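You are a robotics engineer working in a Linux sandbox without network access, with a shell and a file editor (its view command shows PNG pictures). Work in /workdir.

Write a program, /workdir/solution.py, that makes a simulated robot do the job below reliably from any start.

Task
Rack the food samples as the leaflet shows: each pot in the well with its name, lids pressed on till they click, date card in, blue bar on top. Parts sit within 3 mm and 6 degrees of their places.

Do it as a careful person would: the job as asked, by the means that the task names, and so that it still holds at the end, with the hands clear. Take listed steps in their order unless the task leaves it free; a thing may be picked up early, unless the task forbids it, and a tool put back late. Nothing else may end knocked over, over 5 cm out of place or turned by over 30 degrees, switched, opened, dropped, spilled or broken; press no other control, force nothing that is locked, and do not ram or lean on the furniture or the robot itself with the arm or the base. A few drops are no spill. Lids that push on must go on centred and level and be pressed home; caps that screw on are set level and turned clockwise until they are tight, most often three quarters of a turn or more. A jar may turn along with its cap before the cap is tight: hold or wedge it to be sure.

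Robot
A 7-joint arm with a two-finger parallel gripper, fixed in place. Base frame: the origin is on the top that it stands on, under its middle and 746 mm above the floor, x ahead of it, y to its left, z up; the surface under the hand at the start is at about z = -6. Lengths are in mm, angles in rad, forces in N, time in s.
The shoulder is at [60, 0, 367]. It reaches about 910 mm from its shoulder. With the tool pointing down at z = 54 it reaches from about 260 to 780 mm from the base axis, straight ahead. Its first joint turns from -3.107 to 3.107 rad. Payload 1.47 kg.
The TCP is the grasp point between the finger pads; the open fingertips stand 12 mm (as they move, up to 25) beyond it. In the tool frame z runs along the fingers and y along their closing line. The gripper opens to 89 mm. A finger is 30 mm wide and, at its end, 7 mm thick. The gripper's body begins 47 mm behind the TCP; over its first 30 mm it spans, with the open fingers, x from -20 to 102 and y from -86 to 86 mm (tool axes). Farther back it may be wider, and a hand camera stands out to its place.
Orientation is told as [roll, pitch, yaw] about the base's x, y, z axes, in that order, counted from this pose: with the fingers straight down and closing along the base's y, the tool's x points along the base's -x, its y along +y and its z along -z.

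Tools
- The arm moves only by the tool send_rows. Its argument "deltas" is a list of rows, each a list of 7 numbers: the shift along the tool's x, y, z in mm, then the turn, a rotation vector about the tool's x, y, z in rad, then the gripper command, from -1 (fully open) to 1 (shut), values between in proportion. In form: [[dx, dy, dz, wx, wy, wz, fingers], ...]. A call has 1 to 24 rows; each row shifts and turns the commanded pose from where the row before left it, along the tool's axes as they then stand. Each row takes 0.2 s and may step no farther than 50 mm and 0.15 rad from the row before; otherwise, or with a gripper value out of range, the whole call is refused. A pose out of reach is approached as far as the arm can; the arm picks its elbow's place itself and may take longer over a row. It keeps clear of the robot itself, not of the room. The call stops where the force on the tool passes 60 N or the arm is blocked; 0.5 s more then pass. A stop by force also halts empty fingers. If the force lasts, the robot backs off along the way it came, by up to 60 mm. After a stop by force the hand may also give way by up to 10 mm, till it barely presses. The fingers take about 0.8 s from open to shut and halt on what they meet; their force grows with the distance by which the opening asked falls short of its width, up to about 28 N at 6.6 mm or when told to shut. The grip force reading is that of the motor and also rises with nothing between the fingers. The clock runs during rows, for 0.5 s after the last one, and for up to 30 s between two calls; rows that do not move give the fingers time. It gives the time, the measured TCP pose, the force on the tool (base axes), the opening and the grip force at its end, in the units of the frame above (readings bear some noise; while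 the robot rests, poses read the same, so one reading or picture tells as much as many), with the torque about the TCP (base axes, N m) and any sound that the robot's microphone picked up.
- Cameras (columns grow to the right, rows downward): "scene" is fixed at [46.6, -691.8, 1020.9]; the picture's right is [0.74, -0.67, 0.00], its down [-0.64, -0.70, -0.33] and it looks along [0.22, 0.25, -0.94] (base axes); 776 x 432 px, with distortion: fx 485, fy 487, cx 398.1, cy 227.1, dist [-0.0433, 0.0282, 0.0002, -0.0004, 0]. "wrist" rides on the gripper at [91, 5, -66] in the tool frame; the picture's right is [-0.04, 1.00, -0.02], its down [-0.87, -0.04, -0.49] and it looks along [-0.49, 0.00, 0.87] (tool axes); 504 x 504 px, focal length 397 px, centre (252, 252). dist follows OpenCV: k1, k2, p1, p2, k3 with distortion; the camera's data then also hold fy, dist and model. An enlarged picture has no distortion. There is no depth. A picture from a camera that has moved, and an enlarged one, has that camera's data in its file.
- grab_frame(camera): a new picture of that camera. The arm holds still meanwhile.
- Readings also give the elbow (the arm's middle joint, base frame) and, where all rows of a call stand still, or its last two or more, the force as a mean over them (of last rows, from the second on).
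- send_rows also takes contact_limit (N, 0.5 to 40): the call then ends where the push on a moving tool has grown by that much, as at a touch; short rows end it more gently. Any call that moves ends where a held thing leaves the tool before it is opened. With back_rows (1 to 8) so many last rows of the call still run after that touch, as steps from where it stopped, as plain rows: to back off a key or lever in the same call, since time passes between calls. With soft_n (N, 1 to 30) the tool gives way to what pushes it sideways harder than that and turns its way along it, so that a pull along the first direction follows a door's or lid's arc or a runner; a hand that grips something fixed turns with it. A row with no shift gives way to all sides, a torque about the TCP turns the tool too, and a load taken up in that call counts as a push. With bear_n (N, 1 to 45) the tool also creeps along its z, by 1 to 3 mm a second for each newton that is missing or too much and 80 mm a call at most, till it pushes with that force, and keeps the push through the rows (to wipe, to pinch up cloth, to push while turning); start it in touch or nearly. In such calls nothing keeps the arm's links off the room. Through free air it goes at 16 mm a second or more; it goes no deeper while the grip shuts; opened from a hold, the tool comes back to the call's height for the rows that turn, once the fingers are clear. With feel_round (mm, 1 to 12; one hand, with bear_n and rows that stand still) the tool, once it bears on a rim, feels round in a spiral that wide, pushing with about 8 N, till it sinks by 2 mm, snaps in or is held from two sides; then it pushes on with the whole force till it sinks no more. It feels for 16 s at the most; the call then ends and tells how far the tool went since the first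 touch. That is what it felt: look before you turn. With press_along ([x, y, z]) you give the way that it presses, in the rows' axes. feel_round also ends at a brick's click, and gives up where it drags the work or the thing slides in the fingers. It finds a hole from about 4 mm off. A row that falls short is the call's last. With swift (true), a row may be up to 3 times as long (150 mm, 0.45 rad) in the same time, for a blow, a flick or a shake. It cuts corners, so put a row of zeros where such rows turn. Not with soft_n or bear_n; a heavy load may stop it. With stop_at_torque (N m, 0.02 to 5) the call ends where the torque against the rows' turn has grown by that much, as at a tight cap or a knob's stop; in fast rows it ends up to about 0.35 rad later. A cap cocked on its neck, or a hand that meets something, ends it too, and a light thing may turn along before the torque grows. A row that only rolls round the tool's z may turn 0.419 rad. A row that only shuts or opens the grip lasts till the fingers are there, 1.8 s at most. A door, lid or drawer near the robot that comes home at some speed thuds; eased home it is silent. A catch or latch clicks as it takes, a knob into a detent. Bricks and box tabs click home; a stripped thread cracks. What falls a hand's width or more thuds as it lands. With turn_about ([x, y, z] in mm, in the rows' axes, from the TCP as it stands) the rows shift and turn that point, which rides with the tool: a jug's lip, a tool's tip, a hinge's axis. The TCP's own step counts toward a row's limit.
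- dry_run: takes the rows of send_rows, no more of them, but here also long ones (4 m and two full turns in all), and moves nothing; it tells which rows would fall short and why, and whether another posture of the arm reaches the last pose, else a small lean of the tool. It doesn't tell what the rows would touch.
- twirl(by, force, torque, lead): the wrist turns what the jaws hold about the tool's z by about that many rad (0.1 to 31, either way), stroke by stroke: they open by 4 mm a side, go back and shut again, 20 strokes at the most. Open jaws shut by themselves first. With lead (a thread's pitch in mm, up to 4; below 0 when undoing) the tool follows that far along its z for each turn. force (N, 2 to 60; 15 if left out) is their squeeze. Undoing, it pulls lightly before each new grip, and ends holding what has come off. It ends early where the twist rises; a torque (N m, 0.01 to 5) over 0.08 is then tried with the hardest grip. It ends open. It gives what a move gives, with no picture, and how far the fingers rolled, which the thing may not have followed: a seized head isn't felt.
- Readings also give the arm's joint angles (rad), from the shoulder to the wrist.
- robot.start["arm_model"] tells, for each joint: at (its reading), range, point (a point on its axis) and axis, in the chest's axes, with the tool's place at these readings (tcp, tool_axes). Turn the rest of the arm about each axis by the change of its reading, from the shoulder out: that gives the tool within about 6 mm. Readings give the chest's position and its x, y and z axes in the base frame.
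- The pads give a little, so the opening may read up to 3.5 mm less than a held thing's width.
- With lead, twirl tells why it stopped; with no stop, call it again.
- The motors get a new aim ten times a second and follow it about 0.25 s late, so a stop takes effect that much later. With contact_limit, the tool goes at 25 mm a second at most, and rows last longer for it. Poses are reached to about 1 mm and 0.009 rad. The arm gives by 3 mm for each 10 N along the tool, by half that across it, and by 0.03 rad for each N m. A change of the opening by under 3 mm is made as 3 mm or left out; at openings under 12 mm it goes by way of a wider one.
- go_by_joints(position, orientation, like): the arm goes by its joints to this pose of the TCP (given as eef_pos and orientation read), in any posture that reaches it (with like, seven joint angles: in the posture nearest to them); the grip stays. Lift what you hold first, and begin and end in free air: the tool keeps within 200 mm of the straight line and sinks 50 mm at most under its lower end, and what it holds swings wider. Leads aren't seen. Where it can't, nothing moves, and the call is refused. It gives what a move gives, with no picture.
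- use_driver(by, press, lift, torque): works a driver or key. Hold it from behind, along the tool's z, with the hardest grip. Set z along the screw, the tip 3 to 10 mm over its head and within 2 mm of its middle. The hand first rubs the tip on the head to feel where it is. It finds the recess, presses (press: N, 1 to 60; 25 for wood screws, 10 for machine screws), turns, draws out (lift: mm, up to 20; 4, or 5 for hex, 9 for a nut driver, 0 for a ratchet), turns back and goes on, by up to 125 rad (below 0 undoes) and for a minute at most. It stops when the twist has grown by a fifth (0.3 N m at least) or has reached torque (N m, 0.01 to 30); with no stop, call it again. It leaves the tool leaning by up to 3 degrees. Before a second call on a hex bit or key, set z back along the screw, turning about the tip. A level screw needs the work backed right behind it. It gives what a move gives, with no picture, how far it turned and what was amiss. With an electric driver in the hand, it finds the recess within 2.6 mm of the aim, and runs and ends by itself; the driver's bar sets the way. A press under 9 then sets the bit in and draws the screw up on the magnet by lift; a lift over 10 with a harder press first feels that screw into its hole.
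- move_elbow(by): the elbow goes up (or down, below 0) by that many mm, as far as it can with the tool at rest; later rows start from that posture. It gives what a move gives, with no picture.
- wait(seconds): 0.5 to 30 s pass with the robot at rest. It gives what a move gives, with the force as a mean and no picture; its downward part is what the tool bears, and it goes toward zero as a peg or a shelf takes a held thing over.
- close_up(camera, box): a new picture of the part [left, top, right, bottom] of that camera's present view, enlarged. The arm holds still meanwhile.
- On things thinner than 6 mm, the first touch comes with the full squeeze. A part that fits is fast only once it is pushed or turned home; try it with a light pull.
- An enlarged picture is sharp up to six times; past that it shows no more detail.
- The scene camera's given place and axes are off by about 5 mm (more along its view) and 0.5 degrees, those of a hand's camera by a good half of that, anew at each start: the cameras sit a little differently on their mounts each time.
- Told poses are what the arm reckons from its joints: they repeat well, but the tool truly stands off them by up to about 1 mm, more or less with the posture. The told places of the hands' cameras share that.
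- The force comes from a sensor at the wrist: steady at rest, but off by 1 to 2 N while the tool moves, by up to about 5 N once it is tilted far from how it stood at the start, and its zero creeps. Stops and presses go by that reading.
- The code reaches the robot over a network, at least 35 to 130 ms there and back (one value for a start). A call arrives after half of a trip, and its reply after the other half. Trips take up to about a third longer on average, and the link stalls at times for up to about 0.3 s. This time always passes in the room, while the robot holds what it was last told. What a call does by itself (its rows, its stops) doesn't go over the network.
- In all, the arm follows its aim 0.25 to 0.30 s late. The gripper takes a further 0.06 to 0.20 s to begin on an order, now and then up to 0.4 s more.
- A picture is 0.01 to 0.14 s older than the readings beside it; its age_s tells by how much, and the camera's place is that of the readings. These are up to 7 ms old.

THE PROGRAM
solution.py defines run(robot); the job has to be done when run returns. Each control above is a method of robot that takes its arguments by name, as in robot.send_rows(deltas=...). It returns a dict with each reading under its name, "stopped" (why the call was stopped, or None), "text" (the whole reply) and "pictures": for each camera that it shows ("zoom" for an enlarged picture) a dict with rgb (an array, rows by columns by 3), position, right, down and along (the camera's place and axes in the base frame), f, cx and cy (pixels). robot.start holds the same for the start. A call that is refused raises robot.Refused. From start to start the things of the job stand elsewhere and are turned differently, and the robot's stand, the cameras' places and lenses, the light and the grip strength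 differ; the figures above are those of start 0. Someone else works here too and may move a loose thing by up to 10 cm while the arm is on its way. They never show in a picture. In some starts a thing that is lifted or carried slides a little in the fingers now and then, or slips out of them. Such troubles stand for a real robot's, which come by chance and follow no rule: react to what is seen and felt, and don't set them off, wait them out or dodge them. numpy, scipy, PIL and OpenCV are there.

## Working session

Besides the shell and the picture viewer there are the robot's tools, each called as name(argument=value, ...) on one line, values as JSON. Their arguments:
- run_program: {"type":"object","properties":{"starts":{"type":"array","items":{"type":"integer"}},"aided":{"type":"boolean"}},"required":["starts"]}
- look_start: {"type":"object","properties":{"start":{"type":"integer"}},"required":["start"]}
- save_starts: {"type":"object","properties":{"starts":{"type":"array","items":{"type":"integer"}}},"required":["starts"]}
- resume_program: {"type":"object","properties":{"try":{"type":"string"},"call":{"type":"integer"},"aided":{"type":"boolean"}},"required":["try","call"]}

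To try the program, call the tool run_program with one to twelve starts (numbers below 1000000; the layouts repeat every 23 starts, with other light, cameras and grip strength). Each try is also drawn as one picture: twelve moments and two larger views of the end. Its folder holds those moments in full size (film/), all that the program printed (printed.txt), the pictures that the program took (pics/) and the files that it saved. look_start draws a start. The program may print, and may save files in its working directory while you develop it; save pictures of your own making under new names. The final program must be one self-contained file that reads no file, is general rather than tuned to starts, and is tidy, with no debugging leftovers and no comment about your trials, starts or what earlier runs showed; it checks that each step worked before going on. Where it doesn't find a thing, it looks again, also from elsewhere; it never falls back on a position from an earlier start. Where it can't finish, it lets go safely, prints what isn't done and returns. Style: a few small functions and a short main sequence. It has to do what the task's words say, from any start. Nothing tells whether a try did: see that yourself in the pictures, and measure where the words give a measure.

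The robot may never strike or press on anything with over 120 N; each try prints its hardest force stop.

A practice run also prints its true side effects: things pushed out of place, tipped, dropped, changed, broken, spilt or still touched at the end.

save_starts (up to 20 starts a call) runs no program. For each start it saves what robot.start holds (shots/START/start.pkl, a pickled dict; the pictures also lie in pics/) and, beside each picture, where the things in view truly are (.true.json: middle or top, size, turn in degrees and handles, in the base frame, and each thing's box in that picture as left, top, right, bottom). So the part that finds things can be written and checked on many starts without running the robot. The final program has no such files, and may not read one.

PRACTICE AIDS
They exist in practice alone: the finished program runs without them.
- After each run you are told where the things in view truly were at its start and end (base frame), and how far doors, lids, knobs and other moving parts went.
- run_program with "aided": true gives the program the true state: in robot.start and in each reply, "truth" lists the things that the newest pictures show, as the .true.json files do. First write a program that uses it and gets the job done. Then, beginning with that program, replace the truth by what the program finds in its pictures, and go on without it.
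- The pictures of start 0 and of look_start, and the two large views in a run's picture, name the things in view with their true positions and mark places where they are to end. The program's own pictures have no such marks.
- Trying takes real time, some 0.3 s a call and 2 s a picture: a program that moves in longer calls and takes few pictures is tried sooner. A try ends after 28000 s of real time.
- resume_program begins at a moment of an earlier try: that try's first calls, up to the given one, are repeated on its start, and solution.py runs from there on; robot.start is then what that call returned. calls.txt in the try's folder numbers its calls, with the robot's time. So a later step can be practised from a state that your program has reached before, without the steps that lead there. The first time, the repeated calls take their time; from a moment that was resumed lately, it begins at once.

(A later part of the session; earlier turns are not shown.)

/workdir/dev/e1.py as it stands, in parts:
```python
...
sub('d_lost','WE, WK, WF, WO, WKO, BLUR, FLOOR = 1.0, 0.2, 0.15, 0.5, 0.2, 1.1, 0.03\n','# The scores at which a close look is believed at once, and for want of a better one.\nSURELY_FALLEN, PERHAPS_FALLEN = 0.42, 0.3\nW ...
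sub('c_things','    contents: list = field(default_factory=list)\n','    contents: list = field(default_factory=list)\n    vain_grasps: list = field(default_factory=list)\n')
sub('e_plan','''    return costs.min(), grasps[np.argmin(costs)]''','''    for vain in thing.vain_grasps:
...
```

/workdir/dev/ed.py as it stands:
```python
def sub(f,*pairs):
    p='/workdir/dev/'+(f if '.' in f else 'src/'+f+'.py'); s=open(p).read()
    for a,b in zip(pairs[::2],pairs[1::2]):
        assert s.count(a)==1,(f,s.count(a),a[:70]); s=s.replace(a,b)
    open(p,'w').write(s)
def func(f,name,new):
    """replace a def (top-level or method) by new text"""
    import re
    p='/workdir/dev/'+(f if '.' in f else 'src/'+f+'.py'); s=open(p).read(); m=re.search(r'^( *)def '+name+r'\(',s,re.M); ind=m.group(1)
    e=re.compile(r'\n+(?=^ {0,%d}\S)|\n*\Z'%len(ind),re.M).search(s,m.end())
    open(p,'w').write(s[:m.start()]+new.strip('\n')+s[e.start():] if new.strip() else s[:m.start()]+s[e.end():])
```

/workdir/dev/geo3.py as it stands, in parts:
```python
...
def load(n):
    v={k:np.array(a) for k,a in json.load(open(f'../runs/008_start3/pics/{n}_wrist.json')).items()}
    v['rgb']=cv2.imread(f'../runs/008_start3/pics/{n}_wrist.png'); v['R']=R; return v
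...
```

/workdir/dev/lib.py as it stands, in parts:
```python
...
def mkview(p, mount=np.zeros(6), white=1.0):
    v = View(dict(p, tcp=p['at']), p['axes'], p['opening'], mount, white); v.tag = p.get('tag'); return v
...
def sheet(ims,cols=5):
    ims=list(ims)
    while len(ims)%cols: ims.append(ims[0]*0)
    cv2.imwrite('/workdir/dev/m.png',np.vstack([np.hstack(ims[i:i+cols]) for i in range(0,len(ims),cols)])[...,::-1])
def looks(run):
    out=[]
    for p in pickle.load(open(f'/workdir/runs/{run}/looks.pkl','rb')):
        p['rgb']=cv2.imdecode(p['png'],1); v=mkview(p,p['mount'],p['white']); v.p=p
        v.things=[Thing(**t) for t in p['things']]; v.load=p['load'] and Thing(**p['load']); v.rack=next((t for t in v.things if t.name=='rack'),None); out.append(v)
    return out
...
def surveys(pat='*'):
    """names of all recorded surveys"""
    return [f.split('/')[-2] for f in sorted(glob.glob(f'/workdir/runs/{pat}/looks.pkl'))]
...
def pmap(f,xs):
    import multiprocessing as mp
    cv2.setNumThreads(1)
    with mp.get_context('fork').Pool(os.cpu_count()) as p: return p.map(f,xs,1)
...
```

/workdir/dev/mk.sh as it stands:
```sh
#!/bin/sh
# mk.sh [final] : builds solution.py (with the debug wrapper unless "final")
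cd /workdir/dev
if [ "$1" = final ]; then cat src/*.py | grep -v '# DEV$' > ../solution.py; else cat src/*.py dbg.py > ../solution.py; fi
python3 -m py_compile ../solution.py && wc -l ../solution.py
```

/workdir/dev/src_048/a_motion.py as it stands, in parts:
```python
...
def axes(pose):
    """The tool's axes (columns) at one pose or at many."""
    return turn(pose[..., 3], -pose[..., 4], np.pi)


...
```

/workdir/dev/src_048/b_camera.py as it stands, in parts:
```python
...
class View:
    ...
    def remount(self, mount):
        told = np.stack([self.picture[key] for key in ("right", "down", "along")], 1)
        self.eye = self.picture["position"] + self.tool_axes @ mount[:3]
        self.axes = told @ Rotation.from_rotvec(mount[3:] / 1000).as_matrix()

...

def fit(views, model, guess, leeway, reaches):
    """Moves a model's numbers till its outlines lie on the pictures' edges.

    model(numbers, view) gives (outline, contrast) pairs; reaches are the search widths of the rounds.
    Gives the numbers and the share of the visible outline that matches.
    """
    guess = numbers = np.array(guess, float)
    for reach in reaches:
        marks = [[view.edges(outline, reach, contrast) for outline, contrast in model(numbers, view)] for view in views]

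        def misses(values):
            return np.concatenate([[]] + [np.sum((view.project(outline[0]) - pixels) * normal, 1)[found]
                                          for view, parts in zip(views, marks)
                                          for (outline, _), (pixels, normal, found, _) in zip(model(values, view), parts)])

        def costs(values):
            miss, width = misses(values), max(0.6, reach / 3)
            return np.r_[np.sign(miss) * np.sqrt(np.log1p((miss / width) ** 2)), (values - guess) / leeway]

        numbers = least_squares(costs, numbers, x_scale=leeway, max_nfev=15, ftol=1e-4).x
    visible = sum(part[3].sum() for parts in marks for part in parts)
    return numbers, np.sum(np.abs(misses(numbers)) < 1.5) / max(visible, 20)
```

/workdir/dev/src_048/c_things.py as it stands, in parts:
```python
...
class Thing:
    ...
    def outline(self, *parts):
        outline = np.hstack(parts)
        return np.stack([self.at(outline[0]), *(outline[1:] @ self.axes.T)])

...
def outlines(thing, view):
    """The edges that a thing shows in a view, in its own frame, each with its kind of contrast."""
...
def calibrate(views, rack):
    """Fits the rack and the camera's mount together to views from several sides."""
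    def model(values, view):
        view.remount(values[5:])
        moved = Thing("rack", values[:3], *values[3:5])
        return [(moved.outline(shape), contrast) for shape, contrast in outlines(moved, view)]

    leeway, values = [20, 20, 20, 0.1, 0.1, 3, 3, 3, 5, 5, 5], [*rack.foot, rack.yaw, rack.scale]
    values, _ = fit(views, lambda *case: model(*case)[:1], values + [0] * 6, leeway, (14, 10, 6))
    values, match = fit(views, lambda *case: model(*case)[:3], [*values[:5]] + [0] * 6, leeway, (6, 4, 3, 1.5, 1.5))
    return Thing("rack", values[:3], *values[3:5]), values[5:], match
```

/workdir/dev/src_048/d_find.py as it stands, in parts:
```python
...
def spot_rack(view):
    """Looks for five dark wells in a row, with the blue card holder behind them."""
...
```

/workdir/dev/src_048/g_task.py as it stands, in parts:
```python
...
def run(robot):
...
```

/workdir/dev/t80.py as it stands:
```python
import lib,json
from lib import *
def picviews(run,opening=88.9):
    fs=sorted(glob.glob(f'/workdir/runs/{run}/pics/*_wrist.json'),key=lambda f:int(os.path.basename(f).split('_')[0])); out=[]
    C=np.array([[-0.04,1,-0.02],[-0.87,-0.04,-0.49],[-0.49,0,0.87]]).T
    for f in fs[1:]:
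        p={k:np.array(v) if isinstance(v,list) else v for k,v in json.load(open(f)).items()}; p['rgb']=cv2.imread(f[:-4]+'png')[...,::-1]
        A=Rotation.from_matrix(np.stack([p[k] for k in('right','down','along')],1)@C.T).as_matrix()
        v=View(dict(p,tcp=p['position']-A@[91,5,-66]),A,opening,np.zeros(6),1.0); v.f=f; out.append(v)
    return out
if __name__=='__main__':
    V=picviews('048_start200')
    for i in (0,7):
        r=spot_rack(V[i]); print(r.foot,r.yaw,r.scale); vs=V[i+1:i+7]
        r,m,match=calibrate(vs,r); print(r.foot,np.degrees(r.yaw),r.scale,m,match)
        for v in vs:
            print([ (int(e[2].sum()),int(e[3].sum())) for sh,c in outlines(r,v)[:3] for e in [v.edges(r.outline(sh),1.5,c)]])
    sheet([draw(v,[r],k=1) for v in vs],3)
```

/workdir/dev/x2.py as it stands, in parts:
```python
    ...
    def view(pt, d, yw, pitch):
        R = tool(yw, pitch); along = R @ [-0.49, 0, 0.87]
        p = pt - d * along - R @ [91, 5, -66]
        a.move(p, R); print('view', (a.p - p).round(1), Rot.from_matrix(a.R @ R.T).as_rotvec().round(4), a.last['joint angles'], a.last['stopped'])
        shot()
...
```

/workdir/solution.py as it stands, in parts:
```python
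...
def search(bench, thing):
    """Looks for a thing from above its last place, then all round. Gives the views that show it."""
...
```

View /workdir/dev/m.png

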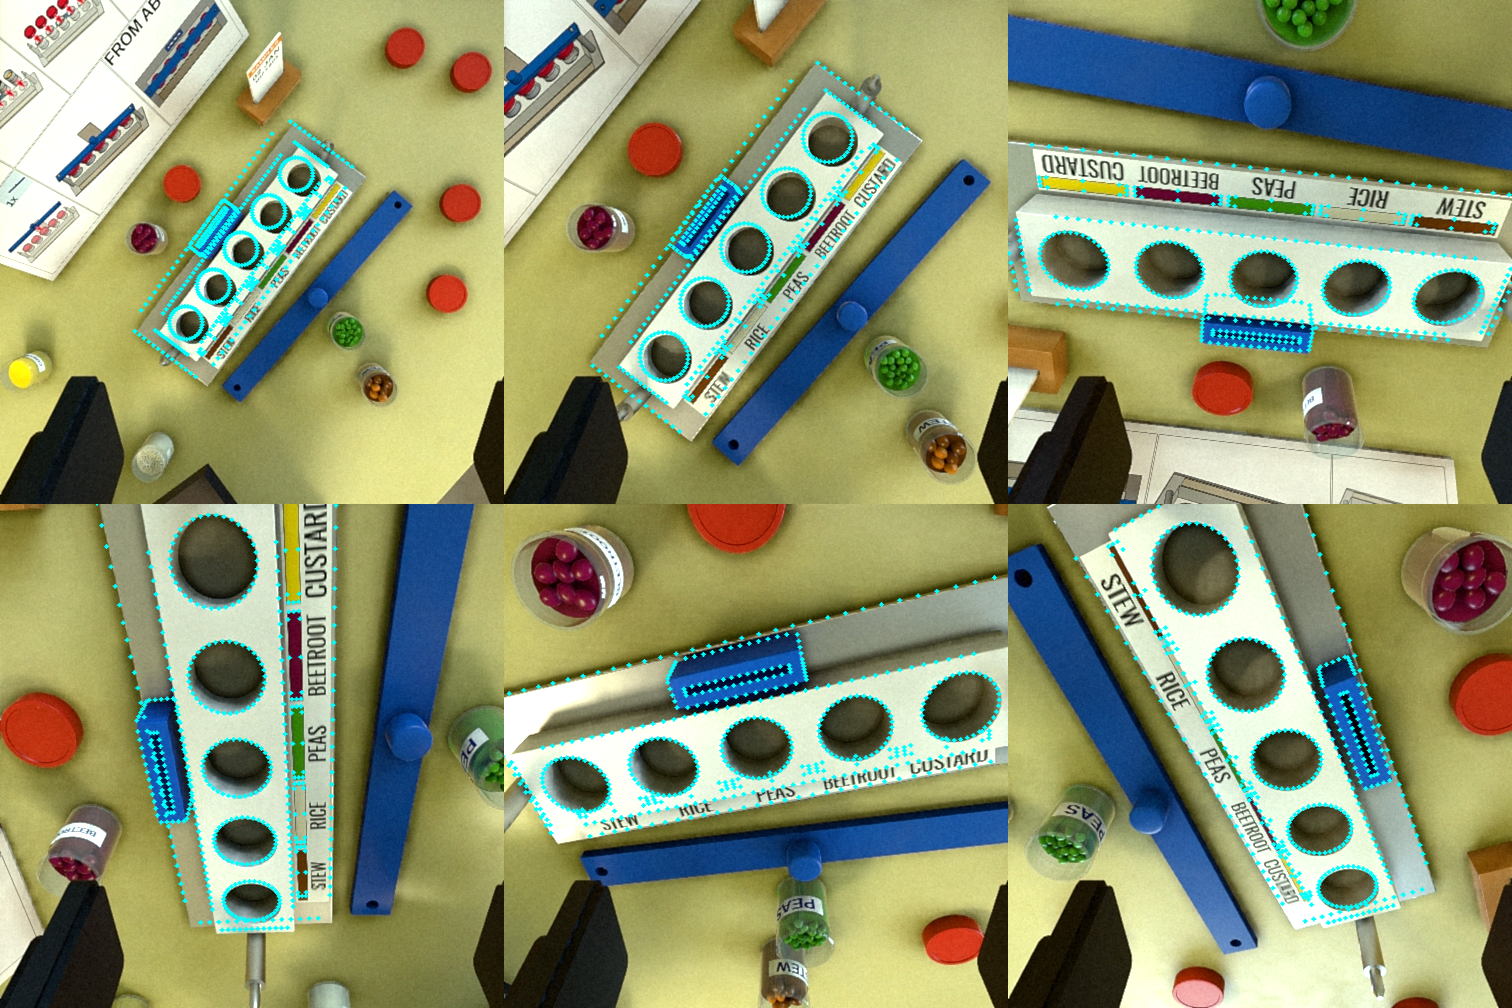

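```bash
cd /workdir/dev && cat > t81.py <<'E'
from t80 import *
V=picviews('048_start200')
def model(values, view):
    view.remount(values[5:]); moved = Thing("rack", values[:3], *values[3:5])
    return [(moved.outline(shape), contrast) for shape, contrast in outlines(moved, view)]
for i in (0,7):
    r=spot_rack(V[i]); vs=V[i+1:i+7]
    for v in vs:
        v.remount(np.zeros(6)); q=spot_rack(v); print(q and (q.foot,round(np.degrees(q.yaw),1),round(q.scale,3)))
    leeway=[20, 20, 20, 0.1, 0.1, 3, 3, 3, 5, 5, 5]
    for reaches in ((14,),(14,10),(14,10,6),(20,20,14,10,6),(14,14,14,14,10,6)):
        values,m=fit(vs,lambda *c:model(*c)[:1],[*r.foot,r.yaw,r.scale]+[0]*6,leeway,reaches); print(reaches,values,round(m,2))
    values,m=fit(vs,lambda *c:model(*c)[:1],[334.5,398.5,-7,0.28,r.scale]+[0]*6,leeway,(14,10,6)); print('truth',values,round(m,2))
    v2,m=fit(vs,lambda *c:model(*c)[:3],[*values[:5]]+[0]*6,leeway,(6, 4, 3, 1.5, 1.5)); print('2nd from 0',v2,round(m,2))
    v2,m=fit(vs,lambda *c:model(*c)[:3],values,leeway,(6, 4, 3, 1.5, 1.5)); print('2nd',v2,round(m,2))
E
python3 t81.py
```

```text
(array([334.56, 387.37,  -8.84]), np.float64(15.7), np.float64(1.084))
(array([334.31, 388.76,  -8.56]), np.float64(15.8), np.float64(1.075))
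(array([326.13, 405.24,  -9.2 ]), np.float64(16.0), np.float64(1.094))
(array([330.16, 392.06,  -8.44]), np.float64(16.8), np.float64(1.072))
(array([341.13, 391.85,  -9.12]), np.float64(15.6), np.float64(1.092))
(array([344.05, 402.8 ,  -9.85]), np.float64(16.2), np.float64(1.113))
(14,) [337.5  394.07  -8.24   0.28   1.07   0.3    0.36   3.23   6.82  -3.68  -1.16] 0.37
(14, 10) [334.7  399.13  -6.53   0.28   1.07   3.15  -1.46   3.49   6.66  -9.63  -1.25] 0.67
(14, 10, 6) [334.21 399.23  -6.07   0.28   1.07   2.59  -1.64   4.42   6.58  -9.86  -4.08] 0.93
(20, 20, 14, 10, 6) [334.2  399.23  -6.05   0.28   1.07   2.57  -1.65   4.37   6.67  -9.86  -3.66] 0.93
(14, 14, 14, 14, 10, 6) [334.2  399.23  -6.06   0.28   1.07   2.55  -1.64   4.43   6.64  -9.88  -3.77] 0.93
truth [334.2  399.23  -6.04   0.28   1.07   2.56  -1.64   4.38   6.66  -9.89  -3.73] 0.93
2nd from 0 [333.46 399.25   0.04   0.33   1.06   3.73 -10.81   0.72  -1.22  19.6  -48.35] 0.69
2nd [334.1  399.3   -6.61   0.28   1.08   3.64  -1.87   3.18   6.13  -9.13  -8.53] 1.0
(array([334.59, 387.16,  -8.84]), np.float64(15.7), np.float64(1.084))
(array([334.54, 389.58,  -8.92]), np.float64(16.1), np.float64(1.086))
(array([325.9 , 405.59,  -9.4 ]), np.float64(15.5), np.float64(1.1))
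(array([329.4 , 392.07,  -8.72]), np.float64(16.7), np.float64(1.08))
(array([339.97, 391.65,  -8.92]), np.float64(16.1), np.float64(1.086))
(array([344.42, 402.8 ,  -9.56]), np.float64(16.3), np.float64(1.105))
(14,) [337.97 393.68  -9.78   0.28   1.07  -1.06   0.33   4.8    7.5   -2.57  -1.6 ] 0.4
(14, 10) [334.94 399.05  -7.06   0.28   1.07   2.85  -0.94   3.67   7.16 -10.31  -0.13] 0.59
(14, 10, 6) [334.2  399.24  -6.16   0.28   1.07   2.39  -1.31   4.27   7.08 -10.81  -2.27] 0.92
(20, 20, 14, 10, 6) [334.16 399.23  -6.15   0.28   1.07   2.38  -1.28   4.42   6.91 -10.9   -2.35] 0.93
(14, 14, 14, 14, 10, 6) [334.17 399.23  -6.15   0.28   1.07   2.37  -1.28   4.42   6.92 -10.91  -2.36] 0.93
truth [334.17 399.24  -6.15   0.28   1.07   2.39  -1.28   4.39   6.94 -10.9   -2.39] 0.93
2nd from 0 [333.45 399.02  -0.74   0.33   1.07   4.18 -10.3    1.09  -2.31  18.3  -45.1 ] 0.69
2nd [334.05 399.3   -6.79   0.28   1.08   3.41  -1.48   3.19   6.59 -10.18  -6.4 ] 0.99
```

```bash
cd /workdir/dev && python3 - <<'E'
from ed import *
sub('b_camera','def fit(views, model, guess, leeway, reaches):','def fit(views, model, guess, leeway, reaches, start=None):',
'''    model(numbers, view) gives (outline, contrast) pairs; reaches are the search widths of the rounds.
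''','''    model(numbers, view) gives (outline, contrast) pairs. The numbers are held to the guess within a leeway.
    The search begins there or at the start; reaches are the widths of its rounds.
''',
'''    guess = numbers = np.array(guess, float)
''','''    numbers = np.array(guess if start is None else start, float)
''')
sub('c_things','''    leeway, values = [20, 20, 20, 0.1, 0.1, 3, 3, 3, 5, 5, 5], [*rack.foot, rack.yaw, rack.scale]
    values, _ = fit(views, lambda *case: model(*case)[:1], values + [0] * 6, leeway, (14, 10, 6))
    values, match = fit(views, lambda *case: model(*case)[:3], [*values[:5]] + [0] * 6, leeway, (6, 4, 3, 1.5, 1.5))
''','''    guess, leeway = np.r_[rack.foot, rack.yaw, rack.scale, np.zeros(6)], [20, 20, 20, 0.1, 0.1, 3, 3, 3, 5, 5, 5]
    values, _ = fit(views, lambda *case: model(*case)[:1], guess, leeway, (20, 14, 14, 10, 6))
    values, match = fit(views, lambda *case: model(*case)[:3], guess, leeway, (6, 4, 3, 1.5, 1.5), values)
''')
E
cat > t82.py <<'E'
import lib
from lib import *
def one(run):
    P=pickle.load(open(f'/workdir/runs/{run}/looks.pkl','rb')); i=next((i for i,p in enumerate(P) if len(p['things'])>1),None)
    if i is None: return []
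    old=Thing(**P[i]['things'][1]); om=P[i]['mount']; rng=np.random.default_rng(int(run[9:])); out=[]
    for p in P[i-7:i]: p['rgb']=cv2.imdecode(p['png'],1)
    for k in (0,1):
        want=rng.normal(size=6)*[4,4,4,10,10,10]; e=(om-want)*k; V=[]
        for p in P[i-7:i]:
            v=mkview(p,e); q=dict(p,position=v.eye,right=v.axes[:,0],down=v.axes[:,1],along=v.axes[:,2]); V.append(mkview(q))
        r0=spot_rack(V[0]); t0=time.time(); r,m,match=calibrate(V[1:],r0)
        out.append((k,run,match,np.linalg.norm((r0.foot-old.foot)[:2]),*(r.foot-old.foot),1000*(r.yaw-old.yaw),time.time()-t0,*om))
    return out
R=sum(pmap(one,surveys('039_*')+surveys('04[0-2]_*')),[])
for k in(0,1):
    A=np.array([r[2:] for r in R if r[0]==k]); print(k,len(A)); print(np.percentile(np.abs(A[:,:7]),[0,5,50,95,100],axis=0))
print('mount sd',A[:,7:].std(0),A[:,7:].mean(0)); print([(r[1],round(r[2],2),round(r[3])) for r in R if r[2]<.9])
E
time python3 t82.py
```

```text
0 48
[[0.95 0.73 0.   0.   0.   0.   3.23]
 [0.95 1.11 0.   0.   0.   0.01 3.69]
 [0.98 3.83 0.   0.   0.01 0.03 4.44]
 [0.99 8.4  0.   0.   0.02 0.1  5.34]
 [1.   9.81 0.   0.   0.02 0.22 5.69]]
1 48
[[   0.47    1.4     0.      0.      0.      0.02    3.26]
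 [   0.95    2.53    0.      0.      0.01    0.06    3.76]
 [   0.98    9.96    0.      0.      0.06    0.57    4.84]
 [   0.99   21.06    0.01    0.01    0.19   28.57    7.03]
 [   1.     26.5    25.75    7.82   19.48 6282.55   10.28]]
mount sd [2.13 1.63 3.36 2.37 3.36 3.03] [ 0.16  0.48  0.32 -0.73  0.2   0.69]
[('039_start125', np.float64(0.65), 27), ('040_start140', np.float64(0.47), 24)]
real	3m59.557s
user	7m52.038s
sys	0m1.936s
```

View /workdir/runs/048_start209/film.png

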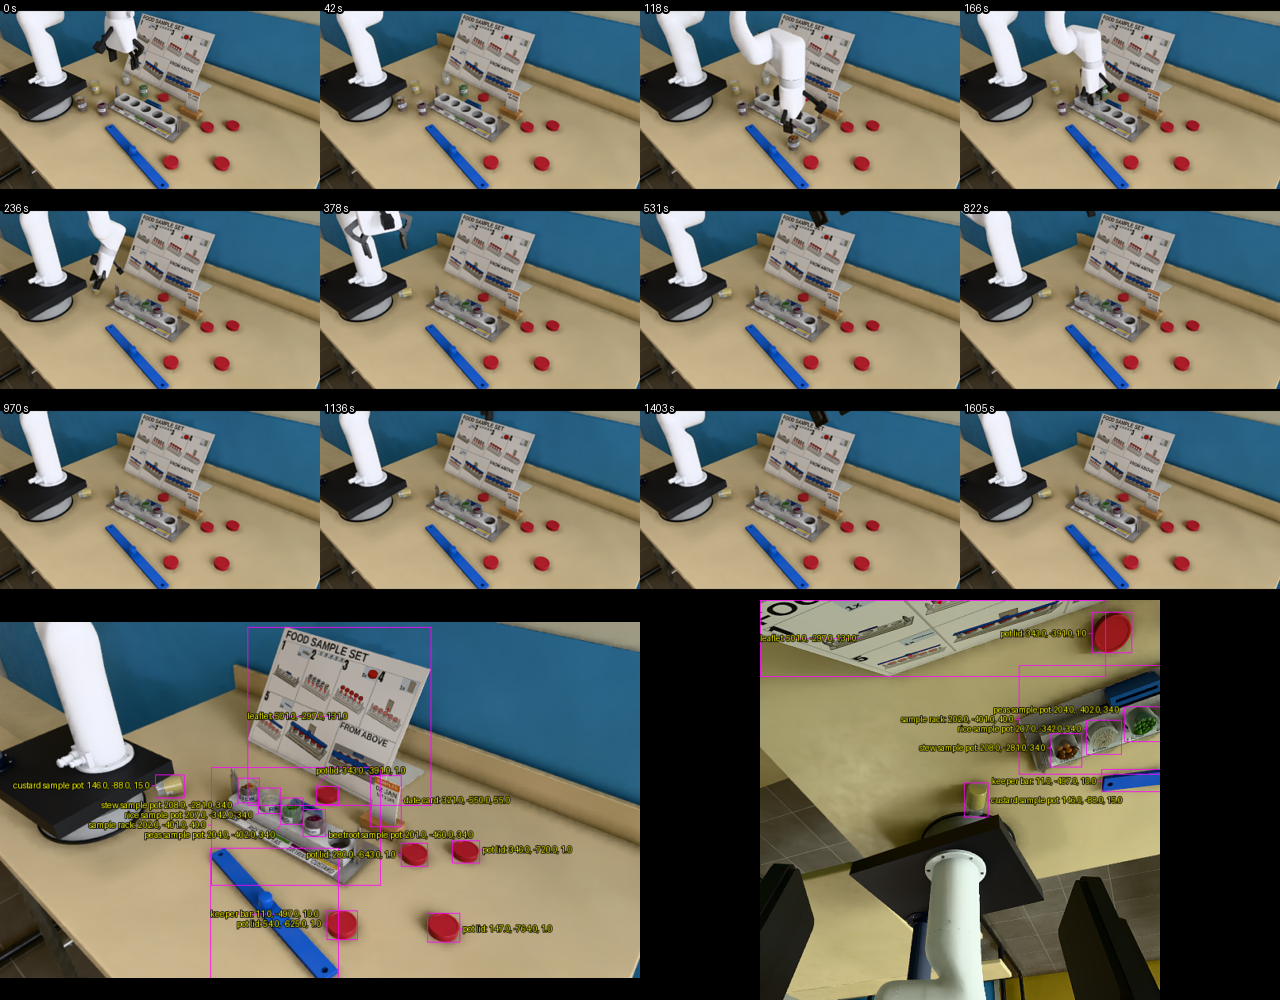

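```bash
cd /workdir && awk '$2>225{printf "%s%s ", ($4=="send_rows"?"s":$4=="go_by_joints"?"J":$4=="grab_frame"?"G":$4=="close_up"?"Z":$4), (NR%25==0?"["$1":"int($2)"]":"")}' runs/048_start209/calls.txt | tr -d ' ' | head -c 1500; echo; ls runs/048_start209/pics | wc -l; ls runs/048_start209/pics | sort -n | tail -3; cat dev/dbg.py | head -70
```

```text
ssGsssG[150:232]sssGssssssJsGJsGsJsGJsGJs[175:264]GJsGJsGJsGssGsZJsGsZJsGsZ[200:300]JJsGsZsJssGsssssssJsGJsGs[225:342]JsGJsGJsGJsGJsGJsGssGsZJs[250:381]GsZJsGsZJJsGsZsJssGssssss[275:416]sJsGJsGsJsGJsGJsGJsGJsGJs[300:449]GssGsZJsGsZJsGsZJJsGsZsJs[325:494]sGsJsGsJsGJsGJsGJsGJsGJsG[350:520]ssGsZJsGsZJsGsZJJsGsZJssG[375:564]sssssssJsGJsGsJsGJsGJsGJs[400:597]GJsGJsGssGsZJsGsZJsGsZJJs[425:634]GsZsJssGsssssssJsGJsGsJsG[450:674]JsGJsGJsGJsGJsGssGsZJsGsZ[475:710]JsGsZJJsGsZsJssGsJsGsJsGJ[500:747]sGJsGJsGJsGJsGJsGsZJsGsZJ[525:781]sGsZJsGsZJssGsssssssJsGJs[550:824]GsJsGJsGJsGJsGJsGJsGssGsZ[575:858]JsGsZJsGsZJJsGsZsJssGssss[600:894]sssJsGJsGsJsGJsGJsGJsGJsG[625:926]JsGssGsZJsGsZJsGsZJsGsZsJ[650:971]ssGsJsGsJsGJsGJsGJsGJsGJs[675:1002]GssGsZJsGsZJsGsZJJsGsZJss[700:1046]GsssssssJsGJsGsJsGJsGJsGJ[725:1077]sGJsGJsGssGsZJsGsZJsGsZJJ[750:1115]sGsZsJssGsJsGsJsGJsGJsGJs[775:1150]GJsGJsGssGsZJsGsZJsGsZJJs[800:1186]GsZJssGsssssssJsGJsGsJsGJ[825:1226]sGJsGJsGJsGJsGssGsZJsGsZJ[850:1259]sGsZJJsGsZsJssGsJsGsJsGss[875:1299]GJsGJsGJsGJsGssGsZJsGsZJs[900:1335]GsZJJsGsZJssGsssssssJsGJs[925:1375]GsJsGJsGJsGJsGJsGJsGssGsZ[950:1409]JsGsZJsGsZJJsGsZsJssGssss[975:1443]sssJsGJsGsJsGJsGJsGJsGJsG[1000:1472]JsGssGsZJsGsZJsGsZJJsGsZs[1025:1519]JssGsssssssJsGJsGsJsGJsGJ[1050:1553]sGJsGJsGJsGJsGsZJsGsZJsGs[1075:1584]ZJsGsZs
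640
1155_wrist.png
1157_zoom.json
1157_zoom.png


# ======== DEV ONLY
import pickle, sys as _sys, time as _time, traceback
np.set_printoptions(suppress=True, precision=2, linewidth=220)
_log = open('log.txt', 'w'); _S = dict(truth=[], pics=[], known=[], n=0, bench=None)
def L(*a):
    print(*a, file=_log); _log.flush()
def _f(a, n=1): return str(np.round(np.asarray(a, float), n).tolist()).replace(', ', ' ')
_KEY = {'card': 'date', 'rack': 'rack', 'stand': 'stand', 'bar': 'bar', 'lid': 'lid', 'leaflet': 'leaf'}
def _err(t):
    c = t.at([0, -2, 44.4] if t.kind == 'rack' else [0, 0, max(b[6] for b in SOLIDS[t.kind]) / 2])
    ts = [u for u in _S['truth'] if _KEY.get(t.name, t.name) in u['name']]
    if not ts: return '-'
    u = min(ts, key=lambda u: np.linalg.norm(c - u['centre']))
    return f"err{_f((c - u['centre']) @ turn(t.yaw))} tilt {np.degrees(t.pitch):.1f}/{np.degrees(t.roll):.1f} true {u.get('tilt')}" + (f" dyaw {np.degrees(wrap(4 * (t.yaw - np.radians(u['yaw']))) / 4):.1f}" if t.kind not in ('pot', 'lid') else '')
class _Robot:
    def __init__(s, r): s.r = r; s.start = r.start; s.Refused = r.Refused
    def __getattr__(s, name):
        def call(**k):
            r = getattr(s.r, name)(**k); _S['n'] += 1
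            if name == 'grab_frame':
                _S['truth'] = r.get('truth', [])
                for t in _S['truth']:
                    old = [u for u in _S['known'] if u['name'] == t['name']]
                    o = min(old, key=lambda u: np.linalg.norm(np.subtract(u['centre'], t['centre'])), default=None)
                    d = o and np.linalg.norm(np.subtract(o['centre'], t['centre']))
                    if o is None or ('lid' in t['name'] and d > 4): _S['known'].append(dict(t))
                    else:
                        if d > 3: L('      moved', t['name'], o['centre'], t['centre'], 'tilt', t.get('tilt'))
                        o.update(t)
            elif 'eef_pos' in r:
                if r.get('heard'): _S['F'] = r['ft_force']
                if r.get('heard') not in (None, 'snap'): L('!! HEARD', r['heard'])
                o = {a: b for a, b in k.items() if a in ('contact_limit', 'bear_n', 'feel_round', 'soft_n')}
                L(f"    #{_S['n']} {name[:4]} {len(k.get('deltas', []))} {o or ''} t{r['time']:.0f} {_f(r['eef_pos'])} {_f(r['orientation'], 2)} F{_f(r['ft_force'], 0)} w{r['opening']}/{r['grasp_force']:.0f} q{_f(r['joint angles'])}", r.get('heard') or '', ('STOP ' + r['stopped'][:170]) if r['stopped'] else '')
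            return r
        return call
def _wrap(name, post=None):
    fn = globals()[name]
    def inner(*a, **k):
        L(name, *[x.name for x in a if isinstance(x, Thing)])
        if name in ('line_up', 'recognise', 'shows_seated') and _S['pics']: _S['pics'][-1]['tag'] = name
        try: out = fn(*a, **k)
        except Trouble as e:
            L('!! TROUBLE in', name, e); raise
        if post: post(out, *a)
        return out
    globals()[name] = inner
for _n in ('search', 'approach', 'reach_round', 'take', 'release', 'set_down', 'insert', 'recover', 'bring'): _wrap(_n)
_wrap('press', lambda o, b, *a: L('  -> pressed', _S.get('F')))
_wrap('survey', lambda o, b: L('  ', [(t.name, _f(t.foot[:2], 0), getattr(t, 'score', 0)) for t in b.things]))
_wrap('calibrate', lambda o, *a: L('  cal', _err(o[0]), round(o[0].scale, 3), _f(o[1]), round(o[2], 2)))
_wrap('recognise', lambda o, b, t, *a: L('  ->', o and _err(t)))
_wrap('lower', lambda o, b, p, *a: L('  -> above', round(b.arm.at[2] - p[2], 1)))
_wrap('is_home', lambda o, b, _, p: L('  -> home', o, round(b.arm.at[2] - p[2], 1)))
_wrap('plan_grasp', lambda o, *a: L('  ->', _f(o[1], 2), 'stretch', round(stretch(o[1])), 'spin', round(spin(o[1]), 1), 'regrasp' if o[2] is None else ''))
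_wrap('line_up', lambda o, b, *a: L('  -> load', b.load.name, _f(b.load.foot), _err(in_room(b.load, b.arm.pose))))
_wrap('shows_seated')
_refine = refine
def refine(thing, views, *a, **k):
    o = _refine(thing, views, *a, **k)
    L('      refine', thing.name, 'd', _f(thing.local(o[0].foot)), f'm {o[1]:.2f}', _err(o[0]))
    return o
_look = Bench.look
def _look2(b, box=None):
    v = _look(b, box); cp = lambda t: t and dict(name=t.name, foot=t.foot.copy(), yaw=t.yaw, scale=t.scale, pitch=t.pitch, roll=t.roll)
    p = dict(v.picture, at=b.arm.at, axes=b.arm.axes, pose=b.arm.pose, opening=b.arm.reply['opening'], truth=_S['truth'], mount=b.mount, white=b.white, load=cp(b.load), things=[cp(t) for t in b.things], tag=_sys._getframe(1).f_code.co_name, call=_S['n'])
    p['png'] = cv2.imencode('.png', p.pop('rgb'))[1]; _S['pics'].append(p); L(f"    look {len(_S['pics']) - 1} #{_S['n']}")
    return v
```

```bash
cd /workdir/dev; cp ../solution.py solution_048.py; cat mkr.py; ./mk.sh && python3 smoke.py | tail -1; cat > t83.py <<'E'
from t80 import *
V=picviews('048_start209')
C=[v for v in V if v.eye[2]<300 and int(os.path.basename(v.f).split('_')[0])>150]
print([(os.path.basename(v.f)[:4],v.picture['tcp'].round().tolist()) for v in C])
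sheet([cv2.resize(np.clip(v.rgb*1.2,0,255).astype(np.uint8),(380,380)) for v in C[:8]],4)
E
python3 t83.py
```

```text
"""mkr.py RUN CALL WELL : debug build for resume_program: search and bring the last thing handled (WELL 0-4, or 5 = slot)"""
import sys,pickle,base64,cv2,os,numpy as np
run,call,well=sys.argv[1],int(sys.argv[2]),int(sys.argv[3])
P=pickle.load(open(f'/workdir/runs/{run}/looks.pkl','rb'))
now=next(p for p in P if p['call']>call); early=[p for p in P if any(t['name']=='rack' for t in p['things'])][:6]
for p in early: p['png']=cv2.imencode('.jpg',cv2.imdecode(p['png'],1),[1,93])[1]; p['truth']=p['things']=0
blob=base64.b64encode(pickle.dumps((now['things'],now['mount'],now['white'],early),2)).decode()
os.system('/workdir/dev/mk.sh')
open('/workdir/solution.py','a').write(f'''
def _run(robot):
    import base64
    things, mount, white, early = pickle.loads(base64.b64decode("{blob}"))
    robot.start = dict(robot.send_rows(deltas=[[0.0] * 6 + [-1.0]]), pictures=robot.grab_frame(camera="wrist")["pictures"])
    b = Bench(robot); b.mount, b.white, b.things = mount, white, [Thing(**t) for t in things]; b.rack, = b.named("rack")
    b.earlier = [View(dict(p, tcp=p["at"], rgb=cv2.imdecode(p["png"], 1)), p["axes"], p["opening"], mount, white) for p in early]
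    thing = b.things[-1]; b.rack.contents = [t for t in b.things[:-1] if t is not b.rack and t.kind in GRIPS and b.rack.distance(t.foot * [1, 1, 0] + b.rack.foot * UP) < 1]
    thing.foot[2] = b.rack.foot[2]; search(b, thing); bring(b, thing, [*WELLS, SLOT][{well}])
''')
1716 ../solution.py
smoke done
[('153_', [103.0, -253.0, 127.0]), ('158_', [102.0, -247.0, 57.0]), ('163_', [197.0, -459.0, 124.0]), ('171_', [195.0, -464.0, 138.0]), ('175_', [230.0, -128.0, 122.0]), ('180_', [202.0, -111.0, 61.0]), ('243_', [211.0, -134.0, 91.0]), ('306_', [190.0, -122.0, 104.0]), ('369_', [216.0, -139.0, 85.0]), ('420_', [183.0, -118.0, 107.0]), ('481_', [204.0, -131.0, 95.0]), ('542_', [215.0, -139.0, 85.0]), ('591_', [181.0, -118.0, 105.0]), ('652_', [196.0, -127.0, 100.0]), ('712_', [213.0, -139.0, 83.0]), ('762_', [188.0, -123.0, 103.0]), ('822_', [214.0, -140.0, 85.0]), ('873_', [188.0, -123.0, 104.0]), ('933_', [214.0, -139.0, 84.0]), ('984_', [194.0, -128.0, 100.0]), ('1044', [214.0, -140.0, 85.0]), ('1104', [187.0, -122.0, 104.0])]
```

View /workdir/dev/m.png

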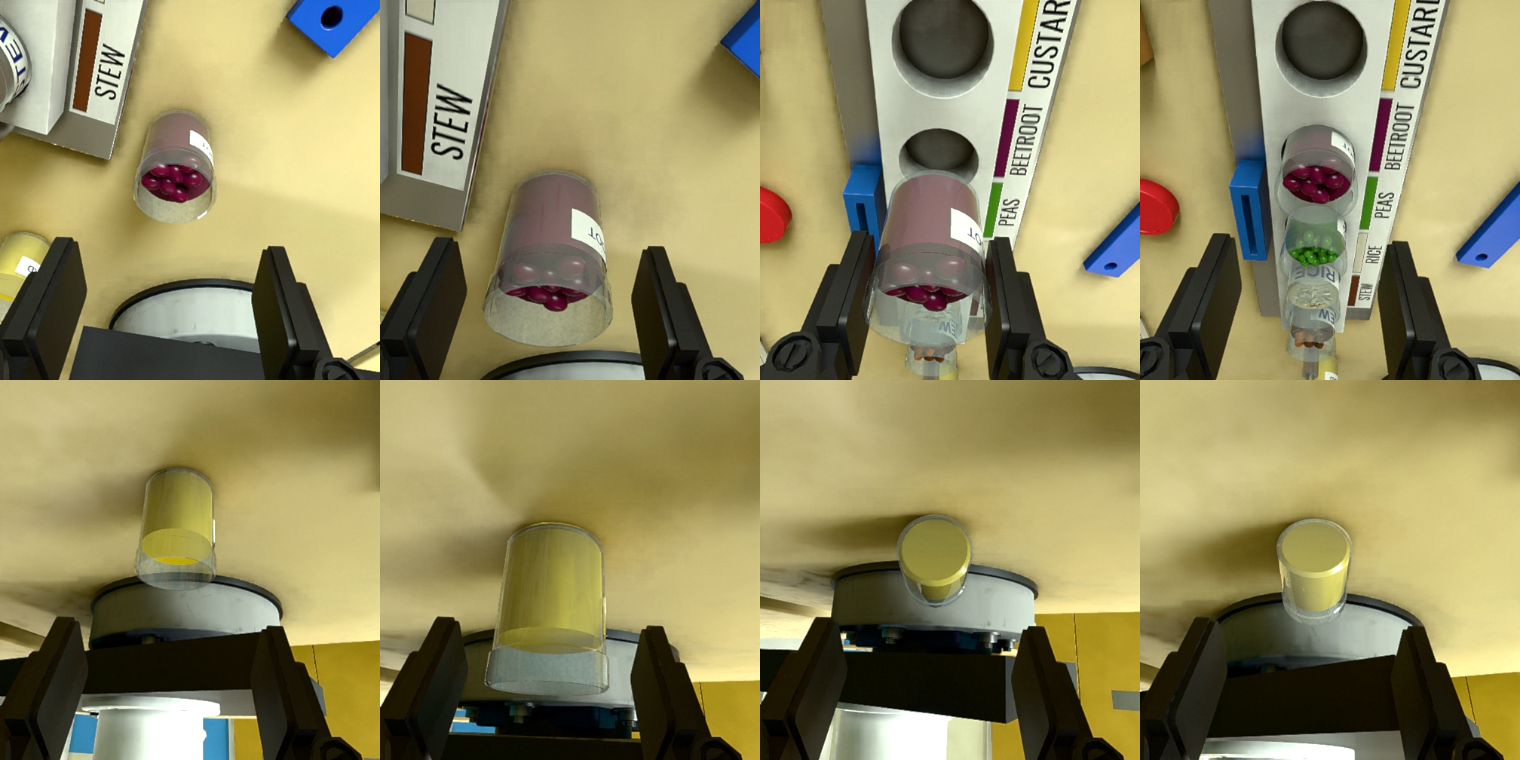

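run_program(starts=[209,200], aided=true)

```text
start 209: the program ran to its end; ended at 800 s after 523 calls; force stops 0; side effects: none; picture: runs/049_start209/film.png
truly, at the start (base frame, mm): sample rack middle [202.0, -401.0, 40.0], turned -92.0 degrees; stew sample pot middle [75.0, -154.0, 23.0], turned -6.0 degrees; rice sample pot middle [345.0, -162.0, 23.0], turned 45.0 degrees; peas sample pot middle [315.0, -300.0, 23.0], turned -69.0 degrees; beetroot sample pot middle [108.0, -248.0, 23.0], turned -74.0 degrees; custard sample pot middle [201.0, -103.0, 23.0], turned -81.0 degrees; date card middle [321.0, -550.0, 55.0], turned -94.0 degrees; keeper bar middle [11.0, -497.0, 10.0], turned -106.0 degrees; pot lid middle [280.0, -643.0, 1.0], turned -123.0 degrees; pot lid middle [147.0, -764.0, 1.0], turned 53.0 degrees; pot lid middle [54.0, -625.0, 1.0], turned 96.0 degrees; pot lid middle [346.0, -720.0, 1.0], turned -61.0 degrees; pot lid middle [343.0, -391.0, 1.0], turned 61.0 degrees; card stand middle [319.0, -550.0, 6.0], turned -94.0 degrees; leaflet middle [501.0, -297.0, 131.0], turned -98.0 degrees
truly, at the end (base frame, mm): sample rack middle [202.0, -401.0, 40.0], turned -92.0 degrees; stew sample pot middle [209.0, -282.0, 34.0], turned -69.0 degrees; rice sample pot middle [206.0, -341.0, 34.0], turned -9.0 degrees; peas sample pot middle [203.0, -400.0, 34.0], turned -116.0 degrees; beetroot sample pot middle [202.0, -460.0, 34.0], turned -91.0 degrees; custard sample pot middle [198.0, -520.0, 34.0], turned -171.0 degrees; date card middle [250.0, -403.0, 62.0], turned -92.0 degrees; keeper bar middle [203.0, -402.0, 82.0], turned -92.0 degrees; pot lid middle [202.0, -460.0, 59.0], turned -106.0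 degrees; pot lid middle [209.0, -282.0, 59.0], turned 16.0 degrees; pot lid middle [198.0, -520.0, 59.0], turned 48.0 degrees; pot lid middle [203.0, -400.0, 59.0], turned -18.0 degrees; pot lid middle [206.0, -341.0, 59.0], turned 165.0 degrees; leaflet middle [501.0, -297.0, 131.0], turned -98.0 degrees; card stand middle [319.0, -550.0, 6.0], turned -94.0 degrees

start 200: the program ran to its end; ended at 709 s after 456 calls; force stops 0; side effects: none; picture: runs/049_start200/film.png
truly, at the start (base frame, mm): sample rack middle [335.0, 397.0, 41.0], turned 16.0 degrees; stew sample pot middle [368.0, 157.0, 23.0], turned 149.0 degrees; rice sample pot middle [66.0, 255.0, 23.0], turned 6.0 degrees; peas sample pot middle [379.0, 238.0, 23.0], turned -148.0 degrees; beetroot sample pot middle [236.0, 498.0, 23.0], turned 115.0 degrees; custard sample pot middle [-8.0, 452.0, 23.0], turned 125.0 degrees; date card middle [494.0, 569.0, 56.0], turned 14.0 degrees; keeper bar middle [375.0, 294.0, 10.0], turned 12.0 degrees; pot lid middle [521.0, 192.0, 0.0], turned -34.0 degrees; pot lid middle [611.0, 280.0, 0.0], turned 77.0 degrees; pot lid middle [318.0, 536.0, 0.0], turned -156.0 degrees; pot lid middle [681.0, 499.0, 0.0], turned 4.0 degrees; pot lid middle [731.0, 417.0, 0.0], turned -150.0 degrees; leaflet middle [277.0, 694.0, 136.0], turned 14.0 degrees; card stand middle [495.0, 566.0, 6.0], turned 14.0 degrees
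truly, at the end (base frame, mm): sample rack middle [335.0, 397.0, 41.0], turned 16.0 degrees; stew sample pot middle [214.0, 363.0, 35.0], turned 120.0 degrees; rice sample pot middle [274.0, 380.0, 35.0], turned -67.0 degrees; peas sample pot middle [334.0, 398.0, 35.0], turned 153.0 degrees; beetroot sample pot middle [394.0, 415.0, 35.0], turned 55.0 degrees; custard sample pot middle [453.0, 433.0, 35.0], turned 35.0 degrees; date card middle [321.0, 446.0, 64.0], turned 16.0 degrees; keeper bar middle [334.0, 398.0, 85.0], turned 16.0 degrees; pot lid middle [214.0, 363.0, 61.0], turned -48.0 degrees; pot lid middle [334.0, 398.0, 61.0], turned 81.0 degrees; pot lid middle [394.0, 415.0, 61.0], turned -111.0 degrees; pot lid middle [274.0, 380.0, 61.0], turned -24.0 degrees; pot lid middle [453.0, 433.0, 61.0], turned -118.0 degrees; leaflet middle [277.0, 694.0, 136.0], turned 14.0 degrees; card stand middle [495.0, 566.0, 6.0], turned 14.0 degrees
```

```bash
cd /workdir/dev && grep -n '!!\|^bring' ../runs/049_start209/log.txt | cut -c1-190 | head -20; python3 - <<'E'
import pickle
P=pickle.load(open('/workdir/runs/049_start209/looks.pkl','rb'))
print([(p['call'],p['things'][-1]['name']) for p in P if 140<p['call']<200])
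E
sed -n 152,170p ../runs/048_start209/calls.txt | tr '\n' ';'
```

```text
119:bring stew
267:bring rice
313:bring peas
359:bring beetroot
405:bring custard
482:bring lid
573:bring lid
639:bring lid
732:bring lid
793:bring lid
934:bring card
1092:bring bar
1115:!! TROUBLE in insert the hand did not arrive (stopped in row 10: the held thing left the tool; the commanded pose is now the measured one)
[(145, 'peas'), (149, 'peas'), (153, 'peas'), (158, 'peas'), (165, 'beetroot'), (169, 'beetroot'), (173, 'beetroot'), (184, 'custard'), (188, 'custard'), (193, 'beetroot')]
152 236.0 s send_rows;153 236.8 s send_rows;154 236.8 s grab_frame;155 238.0 s send_rows;156 239.9 s send_rows;157 240.9 s send_rows;158 242.5 s send_rows;159 243.3 s send_rows;160 246.1 s send_rows;161 247.9 s go_by_joints;162 248.7 s send_rows;163 248.8 s grab_frame;164 253.3 s go_by_joints;165 254.9 s send_rows;166 254.9 s grab_frame;167 256.3 s send_rows;168 258.8 s go_by_joints;169 259.6 s send_rows;170 259.7 s grab_frame;
```

```bash
cd /workdir/dev && cat > mk209.sh <<'E'
python3 mkr.py 049_start209 183 4; sed -i 's/    thing.foot\[2\] = b.rack.foot\[2\]; search(b, thing)/    globals()["TRIES"] = 4; thing.fallen = True; thing.foot[:2] = 205, -108; thing.foot[2] = b.rack.foot[2]; search(b, thing)/' ../solution.py
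E
sh mk209.sh; tail -1 ../solution.py | cut -c1-200
```

```text
1716 ../solution.py
    globals()["TRIES"] = 4; thing.fallen = True; thing.foot[:2] = 205, -108; thing.foot[2] = b.rack.foot[2]; search(b, thing); bring(b, thing, [*WELLS, SLOT][4])
```

resume_program(try="048_start209", call=159, aided=true)

```text
start 209: the program ran to its end; ended at 647 s after 283 calls; force stops 0; side effects: none; picture: runs/050_start209/film.png
truly, at the start (base frame, mm): sample rack middle [202.0, -401.0, 40.0], turned -92.0 degrees; stew sample pot middle [75.0, -154.0, 23.0], turned -6.0 degrees; rice sample pot middle [345.0, -162.0, 23.0], turned 45.0 degrees; peas sample pot middle [315.0, -300.0, 23.0], turned -69.0 degrees; beetroot sample pot middle [108.0, -248.0, 23.0], turned -74.0 degrees; custard sample pot middle [201.0, -103.0, 23.0], turned -81.0 degrees; date card middle [321.0, -550.0, 55.0], turned -94.0 degrees; keeper bar middle [11.0, -497.0, 10.0], turned -106.0 degrees; pot lid middle [280.0, -643.0, 1.0], turned -123.0 degrees; pot lid middle [147.0, -764.0, 1.0], turned 53.0 degrees; pot lid middle [54.0, -625.0, 1.0], turned 96.0 degrees; pot lid middle [346.0, -720.0, 1.0], turned -61.0 degrees; pot lid middle [343.0, -391.0, 1.0], turned 61.0 degrees; card stand middle [319.0, -550.0, 6.0], turned -94.0 degrees; leaflet middle [501.0, -297.0, 131.0], turned -98.0 degrees
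truly, at the end (base frame, mm): sample rack middle [202.0, -401.0, 40.0], turned -92.0 degrees; stew sample pot middle [208.0, -281.0, 34.0], turned -67.0 degrees; rice sample pot middle [207.0, -342.0, 34.0], turned -8.0 degrees; peas sample pot middle [204.0, -402.0, 34.0], turned -116.0 degrees; beetroot sample pot middle [201.0, -460.0, 34.0], turned -91.0 degrees; custard sample pot middle [148.0, -88.0, 15.0], turned -123.0 degrees; date card middle [321.0, -550.0, 55.0], turned -94.0 degrees; keeper bar middle [11.0, -497.0, 10.0], turned -106.0 degrees; pot lid middle [280.0, -643.0, 1.0], turned -123.0 degrees; pot lid middle [147.0, -764.0, 1.0], turned 53.0 degrees; pot lid middle [54.0, -625.0, 1.0], turned 96.0 degrees; pot lid middle [346.0, -720.0, 1.0], turned -61.0 degrees; pot lid middle [343.0, -391.0, 1.0], turned 61.0 degrees; leaflet middle [501.0, -297.0, 131.0], turned -98.0 degrees
                ~~~~~^^^^^^^^^^^^^^^^^^^^^^^^^^^^^
  File "solution.py", line 1683, in inner
    try: out = fn(*a, **k)
               ~~^^^^^^^^^
  File "solution.py", line 1550, in bring
    raise Trouble(f"the {thing.name} is not in its place")
<run_path>.Trouble: the custard is not in its place
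```

```bash
cd /workdir/dev && grep -n '!! fallen' ../runs/050_start209/log.txt | cut -c1-200 | head -4; awk '/^approach/{n++} n==1||n==2' ../runs/050_start209/log.txt | awk '/^approach/{p=1} /^search/{p=0} p' | sed 's/ q\[.*\]//' | cut -c1-230 | head -50
```

```text
87:!! fallen custard 0.62 err[-0.5 1.2 2.7] tilt 80.9/0.0 true 89 0.72 err[-1.4 1.4 2.0] tilt 89.7/0.0 true 89
244:!! fallen custard 0.64 err[-0.8 0.8 1.9] tilt 87.1/0.0 true 89 0.76 err[-1.3 1.1 1.9] tilt 91.0/0.0 true 89
379:!! fallen custard 0.63 err[-0.2 1.2 1.3] tilt 87.4/0.0 true 89 0.73 err[-1.1 1.4 1.8] tilt 90.8/0.0 true 89
515:!! fallen custard 0.62 err[-0.7 1.7 1.1] tilt 86.5/0.0 true 89 0.77 err[-1.3 1.5 1.6] tilt 90.6/0.0 true 89
approach custard custard
    #47 send 1  t310 [454.1 -369.1 398.6] [0.0 -0.15 2.35] F[-1.0 0.0 -0.0] w65.9/0  
plan_grasp custard custard
  -> [174.87 -105.5 28.84 5.76 -0.7] stretch 274 spin 0.2 regrasp
    #48 go_b 0  t312 [435.3 -345.0 344.2] [-0.0 -0.0 2.4] F[-0.0 -0.0 -0.0] w65.9/0  
    #49 send 16  t316 [213.7 -127.2 82.3] [-0.0 -0.7 2.62] F[-0.0 0.0 0.0] w65.9/0  
    #50 send 1  t317 [213.9 -127.3 82.5] [-0.0 -0.7 2.62] F[-1.0 0.0 0.0] w65.9/0  
    look 15 #51
recognise custard
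      refine custard d [-0.0 -0.7 -2.6] m 0.65 err[-4.1 1.0 2.0] tilt 89.7/0.0 true 89
  -> err[-4.1 1.0 2.0] tilt 89.7/0.0 true 89
reach_round custard
    #52 send 1  t318 [211.0 -125.0 74.8] [-0.0 -0.7 2.63] F[-1.0 -0.0 -0.0] w65.9/0  
    #53 send 13 {'contact_limit': 8.0} t321 [177.4 -106.4 28.9] [-0.0 -0.7 2.63] F[-0.0 0.0 -0.0] w65.9/0  
take custard custard
    #54 send 1  t322 [177.3 -106.5 28.9] [-0.0 -0.7 2.63] F[-0.0 -0.0 -0.0] w40.3/3  
!! TROUBLE in take the custard is not between the fingers
recover
    #55 send 1  t323 [177.3 -106.5 28.8] [-0.0 -0.7 2.63] F[-0.0 -0.0 0.0] w52.1/0  
    #56 send 3  t324 [199.9 -118.6 59.6] [-0.0 -0.7 2.63] F[-0.0 0.0 -0.0] w52.1/0  
    #57 send 1  t325 [199.9 -118.8 59.3] [-0.0 -0.7 2.63] F[-0.0 -0.0 -0.0] w52.1/0  
approach custard custard
    #105 send 1  t403 [459.6 -362.6 398.7] [0.0 -0.15 2.36] F[-0.0 0.0 -0.0] w65.9/0  
plan_grasp custard custard
  -> [175.51 -104.75 29.22 5.74 -0.7] stretch 274 spin 0.2 regrasp
    #106 go_b 0  t405 [436.9 -342.3 345.4] [-0.0 0.0 2.4] F[-0.0 0.0 0.0] w65.9/0  
    #107 send 16  t409 [213.9 -127.7 83.2] [-0.0 -0.7 2.6] F[-0.0 -0.0 0.0] w65.9/0  
    #108 send 1  t410 [213.8 -127.7 83.2] [-0.0 -0.7 2.6] F[-1.0 -0.0 0.0] w65.9/0  
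    look 32 #109
recognise custard
      refine custard d [0.0 -0.2 -2.7] m 0.68 err[-4.1 0.1 1.9] tilt 91.0/0.0 true 89
  -> err[-4.1 0.1 1.9] tilt 91.0/0.0 true 89
reach_round custard
    #110 send 1  t410 [210.7 -126.8 75.2] [-0.0 -0.7 2.58] F[-0.0 -0.0 -0.0] w65.9/0  
    #111 send 12 {'contact_limit': 8.0} t413 [178.3 -106.1 28.7] [-0.0 -0.7 2.58] F[-0.0 -0.0 -0.0] w65.9/0  
take custard custard
    #112 send 1  t414 [178.2 -106.2 28.8] [-0.0 -0.7 2.58] F[-0.0 -0.0 0.0] w40.3/4  
!! TROUBLE in take the custard is not between the fingers
recover
    #113 send 1  t416 [178.2 -106.2 28.8] [-0.0 -0.7 2.58] F[-0.0 0.0 -0.0] w52.1/0  
    #114 send 3  t417 [199.9 -120.1 59.6] [-0.0 -0.7 2.58] F[-0.0 0.0 -0.0] w52.1/0  
    #115 send 1  t418 [199.8 -120.3 59.3] [-0.0 -0.7 2.58] F[-0.0 0.0 -0.0] w52.1/0  
```

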